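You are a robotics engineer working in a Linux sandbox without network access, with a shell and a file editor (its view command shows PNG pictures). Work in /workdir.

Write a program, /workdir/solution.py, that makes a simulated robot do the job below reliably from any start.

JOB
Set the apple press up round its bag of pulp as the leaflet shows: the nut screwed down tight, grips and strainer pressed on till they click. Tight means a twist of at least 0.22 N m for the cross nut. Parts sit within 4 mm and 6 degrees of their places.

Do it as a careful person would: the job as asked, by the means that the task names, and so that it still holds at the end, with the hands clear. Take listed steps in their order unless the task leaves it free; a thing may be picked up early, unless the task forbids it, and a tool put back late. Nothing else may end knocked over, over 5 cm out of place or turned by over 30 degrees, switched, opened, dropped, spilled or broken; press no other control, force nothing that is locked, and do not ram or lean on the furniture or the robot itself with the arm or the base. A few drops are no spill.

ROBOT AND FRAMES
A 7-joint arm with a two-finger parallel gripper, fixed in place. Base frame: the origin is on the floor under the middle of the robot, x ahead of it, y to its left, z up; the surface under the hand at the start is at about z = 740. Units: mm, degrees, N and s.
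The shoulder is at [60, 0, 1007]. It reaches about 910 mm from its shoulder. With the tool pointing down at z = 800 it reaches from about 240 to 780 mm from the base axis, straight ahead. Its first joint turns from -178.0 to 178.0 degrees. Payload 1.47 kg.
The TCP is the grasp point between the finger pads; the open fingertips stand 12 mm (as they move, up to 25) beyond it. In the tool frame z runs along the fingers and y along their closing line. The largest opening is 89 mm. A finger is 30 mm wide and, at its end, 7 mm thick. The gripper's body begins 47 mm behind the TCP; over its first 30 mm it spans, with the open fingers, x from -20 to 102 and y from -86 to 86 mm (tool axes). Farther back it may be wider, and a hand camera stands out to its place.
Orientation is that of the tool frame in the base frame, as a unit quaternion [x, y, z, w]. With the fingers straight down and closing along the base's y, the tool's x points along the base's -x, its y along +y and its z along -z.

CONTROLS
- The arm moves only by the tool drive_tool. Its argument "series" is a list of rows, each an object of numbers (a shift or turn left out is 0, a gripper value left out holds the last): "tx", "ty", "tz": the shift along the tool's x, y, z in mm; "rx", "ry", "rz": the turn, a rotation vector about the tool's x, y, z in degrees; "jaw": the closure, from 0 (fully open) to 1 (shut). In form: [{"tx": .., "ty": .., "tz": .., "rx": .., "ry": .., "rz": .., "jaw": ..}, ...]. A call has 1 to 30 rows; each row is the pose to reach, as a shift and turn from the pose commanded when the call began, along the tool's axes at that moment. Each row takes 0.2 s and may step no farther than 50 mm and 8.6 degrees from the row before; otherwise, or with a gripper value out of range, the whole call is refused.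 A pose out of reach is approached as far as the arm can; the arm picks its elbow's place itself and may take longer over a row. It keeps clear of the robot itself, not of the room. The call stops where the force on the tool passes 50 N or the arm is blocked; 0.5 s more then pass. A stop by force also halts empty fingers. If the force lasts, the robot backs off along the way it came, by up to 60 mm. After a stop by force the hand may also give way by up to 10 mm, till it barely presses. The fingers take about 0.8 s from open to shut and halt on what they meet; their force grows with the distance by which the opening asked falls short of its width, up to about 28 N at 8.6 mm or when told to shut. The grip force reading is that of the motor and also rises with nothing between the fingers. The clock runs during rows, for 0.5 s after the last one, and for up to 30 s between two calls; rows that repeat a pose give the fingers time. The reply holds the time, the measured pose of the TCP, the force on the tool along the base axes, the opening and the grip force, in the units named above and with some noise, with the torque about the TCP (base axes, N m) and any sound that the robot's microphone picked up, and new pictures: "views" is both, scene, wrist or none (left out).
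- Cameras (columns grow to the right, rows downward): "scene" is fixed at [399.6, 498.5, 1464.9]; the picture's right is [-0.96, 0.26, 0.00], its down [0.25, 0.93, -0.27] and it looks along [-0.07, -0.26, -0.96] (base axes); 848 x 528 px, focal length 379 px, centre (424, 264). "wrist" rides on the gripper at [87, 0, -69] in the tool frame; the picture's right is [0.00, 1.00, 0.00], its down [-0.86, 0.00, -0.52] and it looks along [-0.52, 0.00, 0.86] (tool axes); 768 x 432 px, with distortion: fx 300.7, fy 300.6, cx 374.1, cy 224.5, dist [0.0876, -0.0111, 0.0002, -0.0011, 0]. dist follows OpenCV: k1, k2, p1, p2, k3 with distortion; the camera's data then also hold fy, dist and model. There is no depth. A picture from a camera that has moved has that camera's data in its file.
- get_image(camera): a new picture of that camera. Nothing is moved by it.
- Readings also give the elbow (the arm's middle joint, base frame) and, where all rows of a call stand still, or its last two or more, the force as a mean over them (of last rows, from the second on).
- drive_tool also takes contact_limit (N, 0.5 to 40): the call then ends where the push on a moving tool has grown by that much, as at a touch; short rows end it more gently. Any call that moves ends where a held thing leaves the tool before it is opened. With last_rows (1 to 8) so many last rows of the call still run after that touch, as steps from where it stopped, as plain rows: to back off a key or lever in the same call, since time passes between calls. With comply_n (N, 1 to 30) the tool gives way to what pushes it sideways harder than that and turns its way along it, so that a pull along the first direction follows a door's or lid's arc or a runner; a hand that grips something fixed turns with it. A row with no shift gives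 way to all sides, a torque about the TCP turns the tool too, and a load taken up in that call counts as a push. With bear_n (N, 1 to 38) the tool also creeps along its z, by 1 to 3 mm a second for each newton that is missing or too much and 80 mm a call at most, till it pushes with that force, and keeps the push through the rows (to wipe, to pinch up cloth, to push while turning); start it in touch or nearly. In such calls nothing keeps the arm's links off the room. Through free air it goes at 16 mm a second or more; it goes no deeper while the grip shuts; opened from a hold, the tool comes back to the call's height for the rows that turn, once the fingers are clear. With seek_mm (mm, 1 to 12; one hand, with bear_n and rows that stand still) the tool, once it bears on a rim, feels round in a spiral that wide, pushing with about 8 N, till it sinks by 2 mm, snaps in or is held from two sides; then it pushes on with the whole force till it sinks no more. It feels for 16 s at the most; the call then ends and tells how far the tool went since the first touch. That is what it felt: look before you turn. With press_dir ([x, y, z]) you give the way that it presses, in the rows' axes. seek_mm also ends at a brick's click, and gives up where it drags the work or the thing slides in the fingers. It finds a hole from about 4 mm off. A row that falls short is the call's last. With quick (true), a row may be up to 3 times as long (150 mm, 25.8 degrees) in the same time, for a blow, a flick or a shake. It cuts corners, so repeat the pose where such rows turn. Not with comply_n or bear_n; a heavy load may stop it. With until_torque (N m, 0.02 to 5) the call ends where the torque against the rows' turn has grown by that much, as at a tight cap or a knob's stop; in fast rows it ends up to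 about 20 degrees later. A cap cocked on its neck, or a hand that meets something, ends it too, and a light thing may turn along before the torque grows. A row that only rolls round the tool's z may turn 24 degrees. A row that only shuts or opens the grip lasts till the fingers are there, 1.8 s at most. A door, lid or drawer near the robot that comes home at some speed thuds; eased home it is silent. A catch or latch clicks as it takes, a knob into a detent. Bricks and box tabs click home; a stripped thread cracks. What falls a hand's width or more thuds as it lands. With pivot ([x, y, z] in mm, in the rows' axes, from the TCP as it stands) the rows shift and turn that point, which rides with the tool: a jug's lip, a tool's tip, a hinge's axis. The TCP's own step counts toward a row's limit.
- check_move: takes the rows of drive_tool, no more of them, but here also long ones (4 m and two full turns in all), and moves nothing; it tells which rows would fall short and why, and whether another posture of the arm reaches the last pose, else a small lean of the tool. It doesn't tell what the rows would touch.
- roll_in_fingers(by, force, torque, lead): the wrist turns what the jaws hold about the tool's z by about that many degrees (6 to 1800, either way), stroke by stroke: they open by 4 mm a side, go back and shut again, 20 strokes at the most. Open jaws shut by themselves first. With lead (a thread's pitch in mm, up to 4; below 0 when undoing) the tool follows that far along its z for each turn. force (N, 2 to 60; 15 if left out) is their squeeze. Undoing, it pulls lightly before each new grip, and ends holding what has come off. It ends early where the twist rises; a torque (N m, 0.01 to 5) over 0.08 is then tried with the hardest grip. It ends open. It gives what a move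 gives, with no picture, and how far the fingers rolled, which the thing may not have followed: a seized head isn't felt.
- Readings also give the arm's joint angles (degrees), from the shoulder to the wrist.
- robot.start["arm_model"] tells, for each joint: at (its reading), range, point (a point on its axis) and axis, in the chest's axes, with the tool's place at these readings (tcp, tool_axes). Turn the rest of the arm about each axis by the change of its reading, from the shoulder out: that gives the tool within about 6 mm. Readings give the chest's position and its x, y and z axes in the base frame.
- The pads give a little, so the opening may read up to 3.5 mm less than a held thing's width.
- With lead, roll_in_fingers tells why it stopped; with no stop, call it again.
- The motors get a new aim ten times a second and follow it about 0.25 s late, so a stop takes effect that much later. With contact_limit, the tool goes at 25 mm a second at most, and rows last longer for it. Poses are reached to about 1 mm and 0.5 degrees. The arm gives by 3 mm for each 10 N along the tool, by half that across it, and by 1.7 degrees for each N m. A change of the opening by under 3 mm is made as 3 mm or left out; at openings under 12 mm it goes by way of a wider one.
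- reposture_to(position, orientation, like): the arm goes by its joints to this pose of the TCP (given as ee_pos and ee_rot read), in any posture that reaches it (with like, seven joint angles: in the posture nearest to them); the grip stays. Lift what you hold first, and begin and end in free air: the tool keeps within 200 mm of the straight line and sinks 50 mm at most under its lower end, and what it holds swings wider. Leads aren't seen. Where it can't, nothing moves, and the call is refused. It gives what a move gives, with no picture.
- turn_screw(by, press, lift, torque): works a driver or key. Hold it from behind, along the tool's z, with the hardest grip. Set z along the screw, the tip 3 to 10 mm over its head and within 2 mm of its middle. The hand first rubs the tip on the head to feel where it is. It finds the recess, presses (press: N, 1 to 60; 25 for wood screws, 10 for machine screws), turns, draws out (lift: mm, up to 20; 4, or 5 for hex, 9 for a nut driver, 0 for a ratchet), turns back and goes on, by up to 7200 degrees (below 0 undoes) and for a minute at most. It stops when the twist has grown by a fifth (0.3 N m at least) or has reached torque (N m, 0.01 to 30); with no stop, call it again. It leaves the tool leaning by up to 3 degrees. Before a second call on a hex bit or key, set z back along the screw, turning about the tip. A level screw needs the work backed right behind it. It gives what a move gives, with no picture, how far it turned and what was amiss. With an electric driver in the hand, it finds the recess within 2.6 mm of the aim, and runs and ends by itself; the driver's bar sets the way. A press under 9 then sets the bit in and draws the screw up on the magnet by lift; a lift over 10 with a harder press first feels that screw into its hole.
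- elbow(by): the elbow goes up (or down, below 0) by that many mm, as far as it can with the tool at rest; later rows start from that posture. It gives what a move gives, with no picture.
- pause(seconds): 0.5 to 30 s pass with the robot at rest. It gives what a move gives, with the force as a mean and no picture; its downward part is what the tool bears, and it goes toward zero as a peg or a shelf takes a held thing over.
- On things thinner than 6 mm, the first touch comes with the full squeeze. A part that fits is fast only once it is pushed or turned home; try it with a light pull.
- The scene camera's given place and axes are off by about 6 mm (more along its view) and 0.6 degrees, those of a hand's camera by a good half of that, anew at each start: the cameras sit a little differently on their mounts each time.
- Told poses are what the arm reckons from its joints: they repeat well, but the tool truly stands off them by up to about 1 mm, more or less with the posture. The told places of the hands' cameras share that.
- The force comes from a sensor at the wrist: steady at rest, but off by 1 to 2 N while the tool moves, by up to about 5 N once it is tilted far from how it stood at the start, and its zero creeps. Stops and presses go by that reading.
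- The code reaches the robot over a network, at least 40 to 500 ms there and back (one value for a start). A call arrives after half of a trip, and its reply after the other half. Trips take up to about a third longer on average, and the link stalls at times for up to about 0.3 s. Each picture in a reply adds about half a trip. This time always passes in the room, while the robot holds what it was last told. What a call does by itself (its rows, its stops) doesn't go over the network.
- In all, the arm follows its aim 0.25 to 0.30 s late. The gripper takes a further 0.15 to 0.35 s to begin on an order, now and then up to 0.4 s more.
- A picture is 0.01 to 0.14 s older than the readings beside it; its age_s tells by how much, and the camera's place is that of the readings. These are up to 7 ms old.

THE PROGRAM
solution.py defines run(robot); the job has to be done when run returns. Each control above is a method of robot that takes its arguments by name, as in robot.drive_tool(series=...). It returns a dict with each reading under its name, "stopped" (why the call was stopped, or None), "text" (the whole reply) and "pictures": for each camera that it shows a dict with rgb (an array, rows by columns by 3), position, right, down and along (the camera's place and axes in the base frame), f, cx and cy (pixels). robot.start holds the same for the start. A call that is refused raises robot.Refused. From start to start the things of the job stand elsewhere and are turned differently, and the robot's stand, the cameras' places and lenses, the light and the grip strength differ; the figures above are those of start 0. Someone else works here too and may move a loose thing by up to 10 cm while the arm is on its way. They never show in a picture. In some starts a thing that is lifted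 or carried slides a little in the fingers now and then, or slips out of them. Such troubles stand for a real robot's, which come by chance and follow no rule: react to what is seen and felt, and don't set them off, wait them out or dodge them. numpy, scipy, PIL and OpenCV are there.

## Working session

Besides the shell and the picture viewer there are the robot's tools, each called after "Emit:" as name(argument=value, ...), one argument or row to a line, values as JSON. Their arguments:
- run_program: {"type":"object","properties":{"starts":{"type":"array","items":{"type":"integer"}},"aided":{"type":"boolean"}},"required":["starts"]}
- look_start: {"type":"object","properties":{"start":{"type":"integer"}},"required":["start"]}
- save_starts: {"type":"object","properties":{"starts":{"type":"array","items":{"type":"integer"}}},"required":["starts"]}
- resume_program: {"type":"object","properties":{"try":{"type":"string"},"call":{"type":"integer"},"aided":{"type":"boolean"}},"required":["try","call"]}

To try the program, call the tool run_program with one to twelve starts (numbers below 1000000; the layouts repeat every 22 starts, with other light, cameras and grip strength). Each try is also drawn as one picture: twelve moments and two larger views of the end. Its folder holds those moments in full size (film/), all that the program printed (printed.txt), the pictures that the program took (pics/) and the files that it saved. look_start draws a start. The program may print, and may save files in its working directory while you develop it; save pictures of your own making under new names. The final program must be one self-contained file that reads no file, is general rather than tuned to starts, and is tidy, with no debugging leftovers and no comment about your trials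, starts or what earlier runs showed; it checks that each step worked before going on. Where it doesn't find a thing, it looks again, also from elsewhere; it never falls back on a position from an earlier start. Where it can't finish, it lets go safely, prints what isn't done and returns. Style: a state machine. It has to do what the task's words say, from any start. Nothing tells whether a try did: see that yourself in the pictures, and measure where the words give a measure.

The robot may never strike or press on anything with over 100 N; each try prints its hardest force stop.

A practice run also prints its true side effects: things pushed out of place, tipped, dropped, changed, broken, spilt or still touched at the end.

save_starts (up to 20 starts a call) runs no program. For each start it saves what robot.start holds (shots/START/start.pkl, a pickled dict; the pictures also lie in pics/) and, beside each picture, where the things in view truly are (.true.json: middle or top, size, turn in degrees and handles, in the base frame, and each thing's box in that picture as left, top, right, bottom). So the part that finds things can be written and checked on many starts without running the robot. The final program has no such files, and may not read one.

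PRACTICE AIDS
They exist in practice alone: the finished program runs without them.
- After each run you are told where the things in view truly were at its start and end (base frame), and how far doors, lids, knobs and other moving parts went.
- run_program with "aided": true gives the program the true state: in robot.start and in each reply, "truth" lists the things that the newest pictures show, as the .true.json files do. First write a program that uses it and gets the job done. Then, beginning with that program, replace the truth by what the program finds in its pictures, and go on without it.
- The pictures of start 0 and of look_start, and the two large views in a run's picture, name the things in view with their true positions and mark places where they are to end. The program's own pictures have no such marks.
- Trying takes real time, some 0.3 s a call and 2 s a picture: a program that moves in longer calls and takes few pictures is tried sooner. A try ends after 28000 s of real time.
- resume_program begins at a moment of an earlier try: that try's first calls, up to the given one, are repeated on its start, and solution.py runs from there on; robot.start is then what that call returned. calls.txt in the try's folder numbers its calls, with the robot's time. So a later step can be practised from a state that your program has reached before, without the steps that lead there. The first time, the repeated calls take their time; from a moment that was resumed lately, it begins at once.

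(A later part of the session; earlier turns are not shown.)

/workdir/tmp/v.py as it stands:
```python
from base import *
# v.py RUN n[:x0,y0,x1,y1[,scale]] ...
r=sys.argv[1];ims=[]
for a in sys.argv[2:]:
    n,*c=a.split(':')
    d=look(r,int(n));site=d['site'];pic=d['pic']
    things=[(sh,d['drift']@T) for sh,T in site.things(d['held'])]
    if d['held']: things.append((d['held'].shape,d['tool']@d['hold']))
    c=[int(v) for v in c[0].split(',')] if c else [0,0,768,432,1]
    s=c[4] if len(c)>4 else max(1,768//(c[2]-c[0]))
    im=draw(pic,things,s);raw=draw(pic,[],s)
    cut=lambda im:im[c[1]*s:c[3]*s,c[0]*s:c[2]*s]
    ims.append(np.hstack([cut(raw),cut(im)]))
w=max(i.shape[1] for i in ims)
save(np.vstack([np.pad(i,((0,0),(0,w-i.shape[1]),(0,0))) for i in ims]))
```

```bash
cd /workdir; ./lg 027_start79 128 215 3000; echo;  ./lg 027_start86 160 250 3000
```

```text
plan #128: | plan half plate fit it 2.45 [570.4 173.3 757.4] [38.0 13.1 24.1] [0.50 -0.87]
approach #128: | look 132 | seen 0.82 [0.50 -0.46 -0.09]
grasp #132: | grasp 21.90 22.00 [0.49 0.38 0.06 0.01 0.44 0.02] [0.30 0.10 -0.30]
lift #138: | lifted 21.90 [0.5 -0.1 -1.3] [0.02 0.08 -0.03] | look 141 | hold 0.82 0 [-0.19 -0.03 -0.38 0.03 -0.55 -0.08]
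line_up #144: | look 145 | hold 0.79 0 [-0.14 0.01 -0.36 0.01 -0.68 -0.17] | press [-0.5 0.1 -1.6 0.2 -0.0 0.3] | frame [1.0 -0.7 0.0 0.0 0.0 1.3] [0.28 -0.68 0.00 0.00 0.00 0.54]
lower #148: | lowered 0 26.17 True [0.00 0.00] | pushed 25.67 [-0.4 0.5 3.7] | look 152 | hold 0.79 0 [-0.15 -0.03 -0.38 0.05 -0.56 -0.14] | press [-0.4 0.2 -1.4 0.1 -0.1 0.3] | frame [0.50 -0.42 0.00 0.00 0.00 0.77] [-0.45 0.26 -0.00 0.00 0.00 -0.52] | lowered 1 25.44 True [0.00 0.00] | pushed 24.64 [-0.4 0.5 4.2] | look 159 | hold 0.78 0 [-0.23 -0.05 -0.26 0.02 0.02 -0.10] | press [-0.3 0.0 -1.5 0.2 0.0 0.2] | frame [1.1 -0.6 0.0 0.0 0.0 1.0] [0.61 -0.19 0.00 0.00 0.00 0.18] | lowered 2 26.70 True [1.4 -0.0] | pushed 26.60 [-1.1 0.1 4.3] | look 166 | hold 0.81 0 [-0.23 -0.05 -0.24 -0.01 0.03 -0.09] | press [-0.5 0.0 -1.4 0.2 -0.1 0.3] | frame [0.72 -0.56 0.00 0.00 0.00 0.85] [-0.40 0.05 -0.00 0.00 0.00 -0.11] | lowered 3 25.13 True [-1.4 0.0] | pushed 24.13 [0.0 0.6 3.4] | look 173 | hold 0.79 0 [-0.26 -0.03 -0.17 -0.08 0.41 -0.19] | press [-0.6 0.2 -1.7 0.2 -0.1 0.3] | frame [1.2 -0.7 0.0 0.0 0.0 0.9] [0.44 -0.14 -0.00 0.00 0.00 0.07] | lowered 4 26.54 True [-0.0 1.4] | pushed 26.44 [-1.2 -0.1 4.1] | look 180 | hold 0.79 0 [-0.25 -0.02 -0.21 -0.08 0.37 -0.22] | press [-0.4 0.1 -1.4 0.2 -0.0 0.3] | frame [0.78 -0.64 0.00 0.00 0.00 0.89] [-0.38 0.05 0.00 0.00 0.00 -0.03] | lowered 5 26.01 True [0.0 -1.4] | pushed 25.61 [-0.6 0.2 3.8] | look 185 | hold 0.80 0 [-0.24 -0.03 -0.21 -0.04 0.39 -0.18] | press [-0.2 0.2 -1.5 0.2 -0.0 0.3] | frame [1.2 -0.9 0.0 0.0 0.0 1.0] [0.43 -0.22 0.00 0.00 0.00 0.12] | lowered 6 26.59 True [2.0 2.0] | pushed 26.59 [-0.3 -0.4 5.0] | look 190 | hold 0.81 0 [-0.27 -0.02 -0.20 -0.05 0.35 -0.18] | press [-0.4 0.1 -1.6 0.3 -0.0 0.2] | frame [0.74 -0.21 0.00 0.00 0.00 0.69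] [-0.47 0.66 -0.00 0.00 0.00 -0.33] | lowered 7 26.76 True [-2.0 -2.0] | pushed 26.66 [0.0 1.6 4.8] | look 197 | hold 0.82 0 [-0.25 -0.01 -0.16 -0.08 0.33 -0.23] | press [-0.3 -0.1 -1.7 0.1 -0.1 0.3] | frame [0.87 -0.80 0.00 0.00 0.00 0.90] [0.13 -0.59 0.00 0.00 0.00 0.21] | lowered 8 26.46 True [-2.0 -1.1] | pushed 26.26 [-1.1 -0.3 4.0] | look 204 | hold 0.82 0 [-0.24 -0.03 -0.27 -0.04 0.39 -0.19] | press [-0.4 0.1 -1.4 0.2 -0.0 0.4] | frame [0.81 -0.77 0.00 0.00 0.00 0.94] [-0.06 0.03 0.00 0.00 0.00 0.04] | lowered 9 26.37 True [2.0 -2.0] | pushed 26.27 [-1.7 -0.1 4.4] | TROUBLE it doesn't go into its place
line_up #214: | look 215 | hold 0.84 0 [-0.23 -0.03 -0.18 -0.03 0.42 -0.15]


lower #161: | lowered 0 0.72 True [0.00 0.00]
inspect #164: | look 165 | press [-0.4 1.6 0.2 -0.1 -0.1 -0.0] | placed 0.56 [-0.42 0.55 -0.62 0.31 0.18 -0.00]
plan #165: | plan half plate fit it 2.29 [604.7 -156.5 757.7] [38.0 22.6 19.1] [-0.17 -0.98]
approach #165: | look 169 | seen 0.80 [-0.97 -0.58 -0.17]
grasp #169: | grasp 22.10 22.00 [-0.75 -0.37 0.07 -0.11 -0.19 0.01] [-0.20 0.00 0.10]
lift #173: | lifted 22.10 [0.1 0.1 -1.2] [0.02 0.00 -0.02] | look 176 | hold 0.80 0.03 [1.8 0.2 4.1 0.1 1.3 0.1]
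line_up #179: | look 180 | hold 0.80 0.03 [1.8 0.2 4.1 -0.0 1.4 0.1] | press [-0.54 -0.12 -0.44 -0.05 -0.09 -0.13] | frame [0.8 0.1 0.0 0.0 0.0 2.4] [0.00 0.08 0.00 0.00 0.00 -0.07]
lower #184: | lowered 0 25.46 True [0.00 0.00] | pushed 25.46 [-1.4 0.4 4.1] | look 188 | hold 0.82 0.03 [1.8 0.2 4.1 -0.1 1.4 0.1] | press [-0.50 -0.04 -0.39 -0.03 -0.08 0.06] | frame [0.8 0.0 0.0 0.0 0.0 2.4] [-0.00 -0.08 -0.00 0.00 0.00 0.07] | lowered 1 25.43 True [-0.87 0.25] | pushed 25.23 [-0.8 0.9 3.9] | look 195 | hold 0.81 0.03 [1.8 0.2 4.1 -0.1 1.3 0.1] | press [-0.61 -0.15 -0.57 -0.02 -0.12 0.08] | frame [0.8 0.0 0.0 0.0 0.0 2.4] [0.00 0.00 0.00 0.00 0.00 0.00] | lowered 2 25.46 True [0.00 0.00] | pushed 25.16 [0.5 -0.5 4.1] | look 200 | hold 0.81 0.03 [1.8 0.2 4.2 -0.2 1.3 0.1] | press [-0.60 -0.15 -0.46 -0.01 -0.10 0.05] | frame [0.8 0.0 0.0 0.0 0.0 2.4] [0.00 0.00 0.00 0.00 0.00 0.00] | lowered 3 25.33 True [1.4 -0.0] | pushed 25.23 [-1.5 0.0 4.2] | look 207 | hold 0.79 0.03 [1.8 0.2 4.1 -0.1 1.2 0.1] | press [-0.46 -0.05 -0.33 -0.09 -0.05 0.04] | frame [0.8 0.0 0.0 0.0 0.0 2.4] [0.00 0.00 0.00 0.00 0.00 0.00] | lowered 4 25.68 True [0.50 0.00] | pushed 25.38 [-1.3 0.6 4.5] | look 214 | hold 0.81 0.03 [1.8 0.2 4.1 -0.1 1.2 0.1] | press [-0.53 -0.14 -0.57 -0.04 -0.12 0.02] | frame [0.8 0.0 0.0 0.0 0.0 2.4] [0.00 0.00 0.00 0.00 0.00 0.00] | lowered 5 25.54 True [-0.32 0.38] | pushed 25.34 [-1.0 0.1 4.3] | look 221 | hold 0.81 0.03 [1.8 0.2 4.1 -0.2 1.2 0.1] | press [-0.64 -0.03 -0.52 -0.01 -0.11 0.01] | frame [0.8 0.0 0.0 0.0 0.0 2.4] [0.00 0.00 0.00 0.00 0.00 0.00] | lowered 6 25.61 True [-1.4 0.0] | pushed 25.41 [-0.9 -0.2 3.9] | look 227 | hold 0.82 0.03 [1.7 0.2 4.2 -0.2 1.2 0.1] | press [-0.43 -0.08 -0.41 -0.07 -0.07 0.04] | frame [0.8 0.0 0.0 0.0 0.0 2.4] [0.00 0.00 0.00 0.00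 0.00 0.00] | lowered 7 25.52 True [-0.0 1.4] | pushed 25.32 [-0.9 -0.1 3.8] | look 234 | hold 0.82 0.03 [1.8 0.1 4.1 -0.2 1.2 0.1] | press [-0.59 -0.14 -0.58 -0.04 -0.12 0.02] | frame [0.8 0.0 0.0 0.0 0.0 2.4] [0.00 0.00 0.00 0.00 0.00 0.00] | lowered 8 25.58 True [0.0 -1.4] | pushed 25.18 [0.9 -0.2 4.3] | look 239 | hold 0.82 0.03 [1.8 0.1 4.1 -0.2 1.1 0.1] | press [-0.31 -0.13 -0.51 -0.05 -0.05 0.05] | frame [0.8 0.0 0.0 0.0 0.0 2.4] [0.00 0.00 0.00 0.00 0.00 0.00] | lowered 9 25.37 True [2.0 2.0] | pushed 25.37 [-0.9 -0.3 4.0] | TROUBLE it doesn't go into its place
line_up #249: | look 250 | hold 0.77 0.03 [1.7 0.1 4.2 -0.1 1.1 0.1]
```

```bash
cd /workdir/tmp; OMP_NUM_THREADS=1 python3 v.py 027_start79 145:150,20,600,400,2 152:150,20,600,400,2; cp a.png b.png;  OMP_NUM_THREADS=1 python3 v.py 027_start86 180:150,20,600,400,2 195:150,20,600,400,2; cd ..; ./lg 027_start79 215 380 700 | cut -c1-600; ./lg 027_start86 250 345 500
```

```text
lower #218: | lowered 0 0.58 True [0.00 0.00]
plan #221: | plan half plate fit it 2.51 [570.4 173.3 757.5] [38.0 22.6 19.1] [-0.17 -0.98]
approach #221: | look 225 | seen 0.82 [0.10 -0.24 0.01]
grasp #225: | grasp 21.90 22.00 [-0.49 -0.19 0.33 -0.09 -0.01 -0.02] [0.90 -0.10 -0.10]
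lift #229: | lifted 21.90 [0.6 0.0 -1.5] [0.02 0.09 -0.01] | look 232 | hold 0.81 0 [0.37 -0.08 -0.26 0.12 -0.17 -0.14]
line_up #235: | look 236 | hold 0.75 0.03 [0.4 -0.1 1.1 -0.1 3.4 -0.1] | press [0.38 -0.28 -0.50 0.01 -0.11 0.38] | frame [0.11 0.21 0.00 0.00 0.00 0.01] [-0.68 0.99 -0.00 0.00 0.00 -0.93] | look 240 | hold 0.77 0.03 [0.3 -0.0 1.1 -0.1 3.5 -0.1] | press [0.33 -0.18 -0.33 0.04 -0.07 0.31] | frame [-0.01 0.19 0.00 0.00 0.00 -0.19] [-0.13 -0.02 0.00 0.00 0.00 -0.20]
lower #244: | lowered 0 0.34 True [0.00 0.00]
inspect #248: | look 249 | press [0.53 -0.17 -0.62 0.02 -0.02 0.40] | placed 0.90 [0.05 -0.25 0.31 -0.23 -0.04 -0.02]
plan #249: | plan half plate fit it 2.51 [627.9 292.4 757.5] [38.0 -13.1 24.1] [0.50 -0.87]
approach #249: | look 253 | seen 0.83 [0.35 0.07 0.28]
grasp #253: | grasp 21.90 22.00 [-0.53 0.28 0.22 0.01 0.12 0.18] [0.60 -0.50 0.00]
lift #259: | lifted 21.90 [1.0 -0.3 -2.0] [0.08 0.14 0.04] | look 262 | hold 0.85 0 [0.29 -0.09 -0.55 -0.15 -0.03 -0.26]
line_up #265: | look 266 | hold 0.81 0 [0.21 -0.10 -0.59 -0.14 -0.13 -0.13] | press [0.78 0.15 -0.86 0.17 0.08 0.32] | frame [-0.24 -0.20 0.00 0.00 0.00 -0.14] [-0.10 -0.21 0.00 0.00 0.00 0.01]
lower #269: | lowered 0 25.68 True [0.00 0.00] | pushed 25.28 [-0.6 0.1 4.2] | look 273 | hold 0.78 0 [0.23 -0.05 -0.68 -0.25 -0.05 -0.24] | press [0.79 0.38 -0.83 0.21 -0.03 0.27] | frame [-0.13 -0.14 0.00 0.00 0.00 -0.11] [0.11 0.06 0.00 0.00 0.00 0.03] | lowered 1 25.50 True [0.00 0.00] | pushed 24.60 [-0.1 0.2 3.4] | look 278 | hold 0.85 0 [0.23 -0.10 -0.57 -0.21 0.33 -0.15] | press [0.65 0.10 -0.99 0.17 -0.03 0.25] | frame [-0.18 -0.16 0.00 0.00 0.00 -0.09] [-0.05 -0.01 -0.00 0.00 0.00 0.02] | lowered 2 26.32 True [1.4 -0.0] | pushed 25.72 [-0.5 0.2 3.2] | look 285 | hold 0.83 0 [0.20 -0.
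line_up #332: | look 333 | hold 0.88 0 [0.16 -0.14 -0.49 -0.30 0.57 -0.28]
lower #336: | lowered 0 0.94 True [0.00 0.00]
plan #339: | plan half plate fit it 2.49 [628.5 293.0 757.5] [38.0 -22.6 19.1] [-0.17 -0.98]
approach #339: | look 343 | seen 0.85 [-1.4 0.3 0.2]
grasp #343: | grasp 21.90 22.00 [0.65 -0.02 -0.28 0.00 0.14 0.27] [1.4 -0.2 -0.1]
lift #347: | lifted 21.90 [0.6 -0.1 -1.4] [0.01 0.05 0.02] | look 350 | hold 0.83 0 [-0.45 -0.08 0.09 -0.05 -0.36 -0.33]
line_up #353: | look 354 | hold 0.55 0 [0.29 -0.35 0.47 0.01 -0.49 0.40] | press [0.13 0.01 -0.13 0.01 0.01 0.29] | frame [0.02 0.12 -0.00 0.00 0.00 -0.12] [-0.04 0.09 -0.00 0.00 0.00 0.00]
lower #358: | lowered 0 7.71 True [0.00 0.00] | pushed 6.81 [0.0 0.1 3.5] | look 363 | hold 0.81 0.03 [-0.5 -0.2 2.0 0.1 2.7 -0.1] | press [0.22 0.19 0.11 0.03 -0.02 0.16] | frame [0.19 0.15 -0.00 0.00 0.00 0.00] [0.18 0.03 0.00 0.00 0.00 0.12] | look 367 | hold 0.78 0.03 [-0.5 -0.1 2.0 0.2 2.7 -0.1] | press [0.07 -0.01 0.11 -0.02 -0.01 0.11] | frame [0.18 0.13 -0.00 0.00 0.00 0.02] [-0.01 -0.02 -0.00 0.00 0.00 0.02] | lowered 1 -0.28 True [0.00 0.00]
inspect #374: | look 375 | press [-0.02 -0.05 -0.19 0.01 -0.07 0.16] | placed 0.88 [-0.09 -0.45 -0.19 0.24 -0.18 -0.10]
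plan #375: | plan block fit it 3.28 [579.5 -72.8 752.3] [38.0 0.0 12.0] [-0.00 -1.00]
approach #375: | look 379 | seen 0.83 [-0.30 0.36 0.02]
grasp #379: | TROUBLE the fingers met something on the way down

lower #253: | lowered 0 -0.36 True [0.00 0.00]
plan #256: | plan half plate fit it 2.51 [605.2 -156.1 757.5] [38.0 14.0 23.5] [0.50 -0.87]
approach #256: | look 260 | seen 0.82 [-0.66 0.90 0.04]
grasp #260: | grasp 22.10 22.00 [-0.15 0.12 -0.15 -0.10 -0.19 -0.08] [0.40 0.20 0.30]
lift #265: | lifted 22.10 [0.5 0.0 -1.4] [0.01 0.05 -0.06] | look 268 | hold 0.85 0 [0.80 0.18 0.04 0.12 -0.15 0.15]
line_up #271: | look 272 | hold 0.84 0 [0.76 0.18 0.09 0.14 -0.05 0.17] | press [-1.3 0.5 -1.2 0.3 -0.1 -0.0] | frame [0.8 0.0 0.0 0.0 0.0 2.4] [0.00 0.00 0.00 0.00 0.00 0.00]
lower #276: | lowered 0 26.26 True [0.00 0.00] | pushed 26.06 [-1.2 -0.3 4.4] | look 280 | hold 0.83 0 [0.80 0.22 0.08 0.13 -0.13 0.08] | press [-0.16 -0.13 0.01 0.21 -0.06 0.02] | frame [0.8 -0.0 0.0 0.0 0.0 1.5] [-0.04 -0.07 0.00 0.00 0.00 -0.98] | lowered 1 24.21 True [0.00 0.00] | pushed 24.51 [-1.2 -0.1 4.7] | look 285 | hold 0.83 0 [0.79 0.18 0.07 0.20 -0.05 0.17] | press [-1.1 0.4 -1.0 0.3 -0.1 -0.1] | frame [0.52 -0.14 0.01 0.00 0.00 0.89] [-0.26 -0.10 0.00 0.00 0.00 -0.57] | lowered 2 1
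inspect #290: | look 291 | press [-1.1 0.3 -1.3 0.3 0.0 -0.1] | placed 0.84 [0.7 0.4 1.3 -0.2 -0.4 -0.2]
plan #291: | plan half plate fit it 2.36 [481.8 -111.1 757.7] [38.0 -22.6 19.1] [-0.17 -0.98]
approach #291: | look 295 | seen 0.87 [-0.87 -0.33 -0.14]
grasp #295: | grasp 22.10 22.00 [-0.29 0.15 -0.26 -0.27 0.05 -0.00] [-0.20 0.10 -0.10]
lift #300: | lifted 22.10 [0.3 0.1 -1.5] [-0.03 0.03 0.00] | look 303 | hold 0.85 0 [0.20 0.13 0.03 0.29 -0.30 0.10]
carry #303: | drive_tool.heard: thud | STOP drive_tool: stopped in row 6: the held thing left the tool | TROUBLE it left the fingers
search #307: | look 310 | look 314 | look 318 | searched []
plan #318: | plan half plate fit it 2.55 [470.1 -105.9 757.7] [38.0 -13.1 24.1] [0.50 -0.87]
approach #318: | look 322 | seen 0.86 [-0.04 -0.15 0.04]
grasp #322: | grasp 22.10 22.00 [-0.43 -0.58 0.13 0.12 0.12 0.02] [-0.20 -0.10 0.00]
lift #326: | lifted 22.10 [-0.3 0.0 -1.6] [-0.01 -0.04 -0.01] | look 329 | hold 0.86 0 [0.26 0.16 -0.45 -0.11 -0.36 0.05]
line_up #332: | look 333 | hold 0.81 0 [0.22 0.15 -0.48 -0.13 -0.37 0.07] | press [-0.5 0.2 -1.1 0.1 -0.1 0.0] | frame [0.97 -0.08 0.00 0.00 0.00 0.76] [-0.25 0.18 -0.00 0.00 0.00 -0.17]
lower #337: | lowered 0 1.50 True [0.00 0.00]
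inspect #341: | look 342 | press [-0.35 0.28 -0.86 0.25 -0.14 0.19] | placed 0.84 [0.02 -0.33 0.98 0.03 -0.04 -0.09]
plan #342: | plan block fit it 2.89 [352.1 -59.7 751.7] [7.3 0.0 8.5] [-0.34 -0.94]
approach #342: | look 346 | seen 0.89 [-0.90 -0.07 0.01]
```

View /workdir/tmp/b.png

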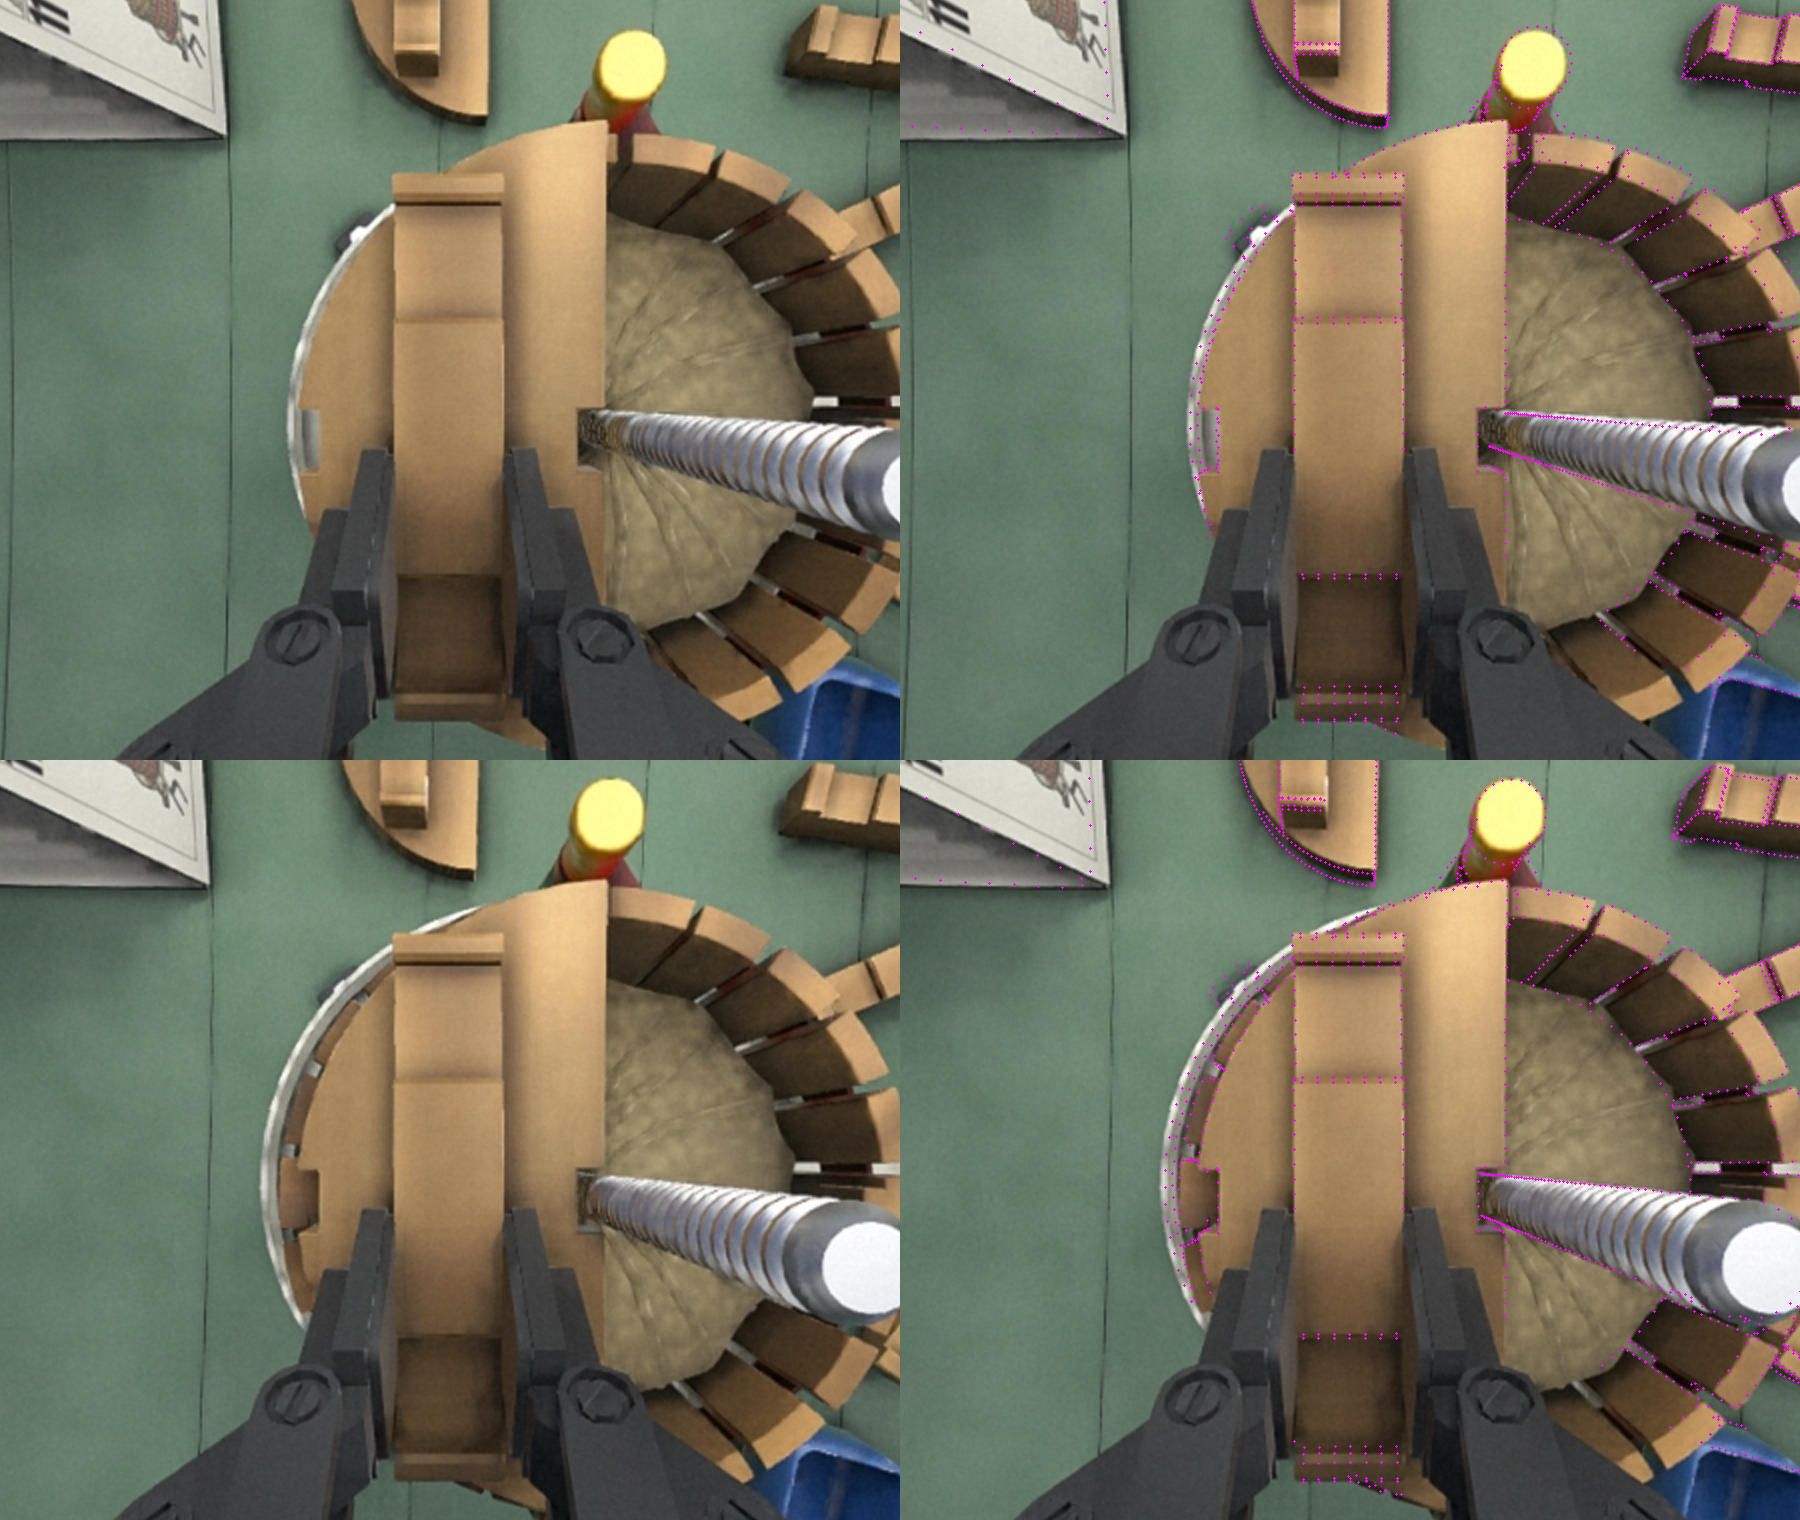

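View /workdir/tmp/a.png

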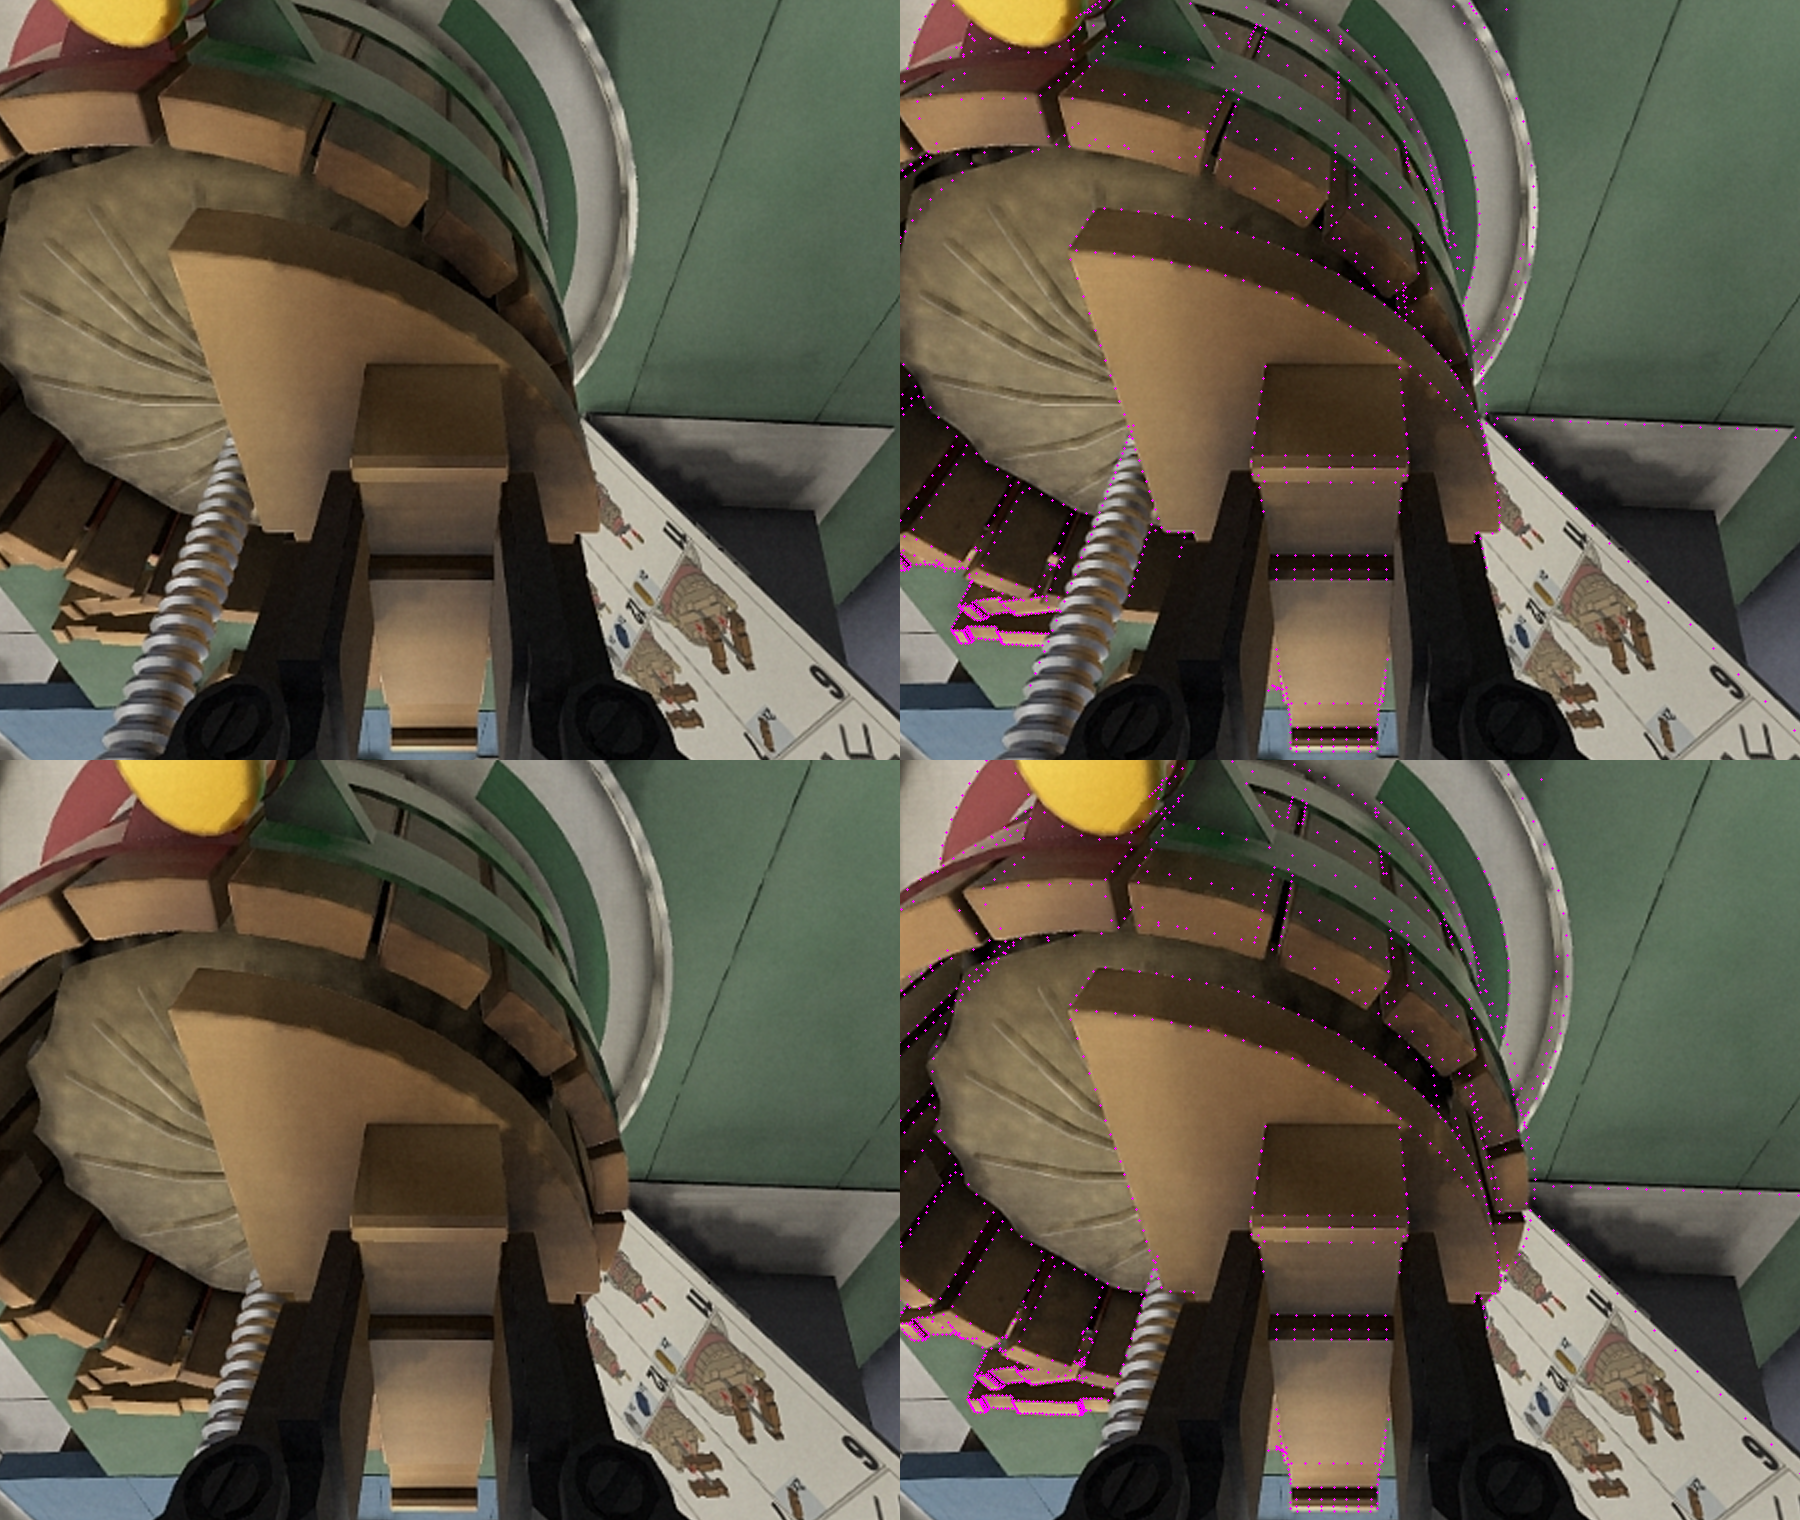

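```bash
cd /workdir/tmp; OMP_NUM_THREADS=1 python3 v.py 027_start79 152:270,70,500,290,4 273:270,70,640,290,2; cd ..; grep -A200 "^lower #269" runs/027_start79/log.txt | grep -E "lowered|pushed" | head -20 | paste - -; ./lg 027_start79 36 128 260 | grep -E "inspect|line_up"; ./lg 027_start86 36 165 330 | grep -E "inspect|line_up|lower"
```

```text
   lowered 0 25.68 True [0.00 0.00]	   pushed 25.28 [-0.6 0.1 4.2]
   lowered 1 25.50 True [0.00 0.00]	   pushed 24.60 [-0.1 0.2 3.4]
   lowered 2 26.32 True [1.4 -0.0]	   pushed 25.72 [-0.5 0.2 3.2]
   lowered 3 26.26 True [-1.4 0.0]	   pushed 26.06 [0.3 -0.1 5.1]
   lowered 4 26.42 True [-0.0 1.4]	   pushed 26.22 [-0.5 0.1 4.6]
   lowered 5 25.92 True [0.0 -1.4]	   pushed 25.52 [-0.3 0.6 4.2]
   lowered 6 33.10 True [2.0 2.0]	   pushed 30.70 [0.14 -0.14 0.40]
   lowered 7 26.40 True [-2.0 -2.0]	   pushed 26.30 [-0.2 -0.8 4.8]
   lowered 8 31.15 True [2.0 -2.0]	   pushed 29.65 [-2.8 0.6 0.8]
   lowered 9 26.35 True [1.1 -1.8]	   pushed 26.25 [-0.4 -0.5 4.5]
line_up #46: | look 47 | hold 0.61 0.03 [0.1 -0.3 6.6 -0.2 0.1 -0.1] | press [0.47 0.24 0.21 0.04 -0.04 -0.02] | frame [0.00 0.00 0.00 0.00 0.00 0.00] [0.00 0.00 0.00 0.00 0.00 0.00] | look 51 | hold 0.61 0.03 [0.0 -0.3 6.7 -0.3 0.2 -0.1] | press [0.91 0.69 -0
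inspect #56: | look 57 | press [0.57 -0.09 0.22 -0.03 -0.10 0.10] | placed 0.65 [0.1 1.1 -0.3 0.2 0.6 -0.1]
line_up #72: | look 73 | hold 0.66 0 [-0.12 0.17 -0.31 -0.04 -0.13 -0.03] | press [0.17 0.55 0.52 0.21 -0.19 0.15] | frame [0.00 0.00 0.00 0.00 0.00 0.00] [0.00 0.00 0.00 0.00 0.00 0.00] | look 78 | hold 0.66 0 [-0.02 0.22 -0.34 0.07 -0.18 0.05] | press [-0.94
inspect #85: | look 86 | press [0.16 0.28 0.58 0.11 -0.18 0.26] | placed 0.67 [-0.7 -0.2 0.8 0.4 1.2 -0.2]
line_up #100: | look 101 | hold 0.82 0 [0.66 -0.10 0.30 -0.88 0.72 -0.15] | press [0.36 0.33 0.95 0.03 -0.05 0.17] | frame [-0.09 0.58 0.00 0.00 0.00 0.00] [-0.00 -0.14 0.00 0.00 0.00 0.00]
inspect #105: | look 106 | press [-0.29 -0.41 -0.65 0.03 -0.01 -0.03] | placed 0.67 [0.9 0.1 -2.7 0.2 -1.3 0.0]
line_up #120: | look 121 | hold 0.76 0 [-0.3 -0.0 -0.6 -1.7 0.2 -0.3] | press [0.1 1.3 0.2 -0.0 0.0 0.2] | frame [-0.57 0.29 0.00 0.00 0.00 0.00] [-0.13 -0.36 -0.00 0.00 0.00 0.00]
inspect #127: | look 128 | press [0.1 0.8 -2.5 -0.0 -0.1 0.1] | placed 0.78 [-0.0 1.2 -0.2 1.0 0.2 -0.0]
line_up #46: | look 47 | hold 0.65 0 [0.07 -0.14 0.65 0.10 -0.25 0.19] | press [0.16 0.23 -0.36 -0.02 -0.17 0.05] | frame [0.00 0.00 0.00 0.00 0.00 0.00] [0.00 0.00 0.00 0.00 0.00 0.00] | look 52 | hold 0.67 0 [-0.32 -0.09 0.76 -0.05 -0.06 0.15] | press [0.03 0.31 -0.49 -0.05 -0.05 0.09] | frame [0.00 0.00 0.00 0.00 0.00 0.00] [
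lower #55: | lowered 0 -0.10 True [0.00 0.00]
inspect #58: | look 59 | press [0.34 0.57 -0.89 -0.08 -0.07 0.23] | placed 0.69 [-1.5 0.6 1.0 -0.5 0.8 -0.4]
line_up #73: | look 74 | hold 0.60 0 [-0.15 0.34 -0.38 -0.10 -0.26 -0.02] | press [0.03 0.42 0.34 0.12 -0.26 0.44] | frame [0.00 0.00 0.00 0.00 0.00 0.00] [0.00 0.00 0.00 0.00 0.00 0.00] | look 79 | hold 0.66 0 [-0.18 0.34 -0.34 -0.00 -0.18 0.07] | press [-0.4 -0.3 -1.4 0.0 -0.1 -0.0] | frame [0.00 0.00 0.00 0.00 0.00 0.00] [0.0
lower #83: | lowered 0 1.25 True [0.00 0.00]
inspect #86: | look 87 | press [-0.08 0.40 0.86 0.19 -0.25 0.30] | placed 0.71 [-0.88 0.02 -0.86 0.16 0.09 0.08]
line_up #102: | look 103 | hold 0.77 0.03 [0.2 0.1 1.3 0.6 -2.4 -0.1] | press [-0.00 0.87 0.47 -0.03 -0.08 0.19] | frame [0.31 0.42 -0.00 0.00 0.00 0.00] [-0.12 -0.08 0.00 0.00 0.00 0.00]
lower #106: | lowered 0 -0.76 True [0.00 0.00]
inspect #109: | look 110 | press [0.07 0.54 -0.08 -0.09 -0.05 0.07] | placed 0.83 [0.88 0.05 -0.78 -0.10 -0.37 -0.00]
line_up #153: | look 154 | hold 0.74 0 [0.1 0.2 1.7 -0.6 -0.3 1.7] | press [-0.3 2.2 0.0 -0.1 -0.0 -0.2] | frame [0.76 0.79 -0.00 0.00 0.00 0.00] [0.40 0.29 0.00 0.00 0.00 0.00] | look 158 | hold 0.68 0 [0.1 0.2 1.8 -0.6 -0.5 1.6] | press [-0.2 2.0 0.0 -0.1 -0.0 -0.2] | frame [0.66 0.94 0.00 0.00 0.00 0.00] [-0.10 0.16 0.00 0.00
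lower #161: | lowered 0 0.72 True [0.00 0.00]
inspect #164: | look 165 | press [-0.4 1.6 0.2 -0.1 -0.1 -0.0] | placed 0.56 [-0.42 0.55 -0.62 0.31 0.18 -0.00]
```

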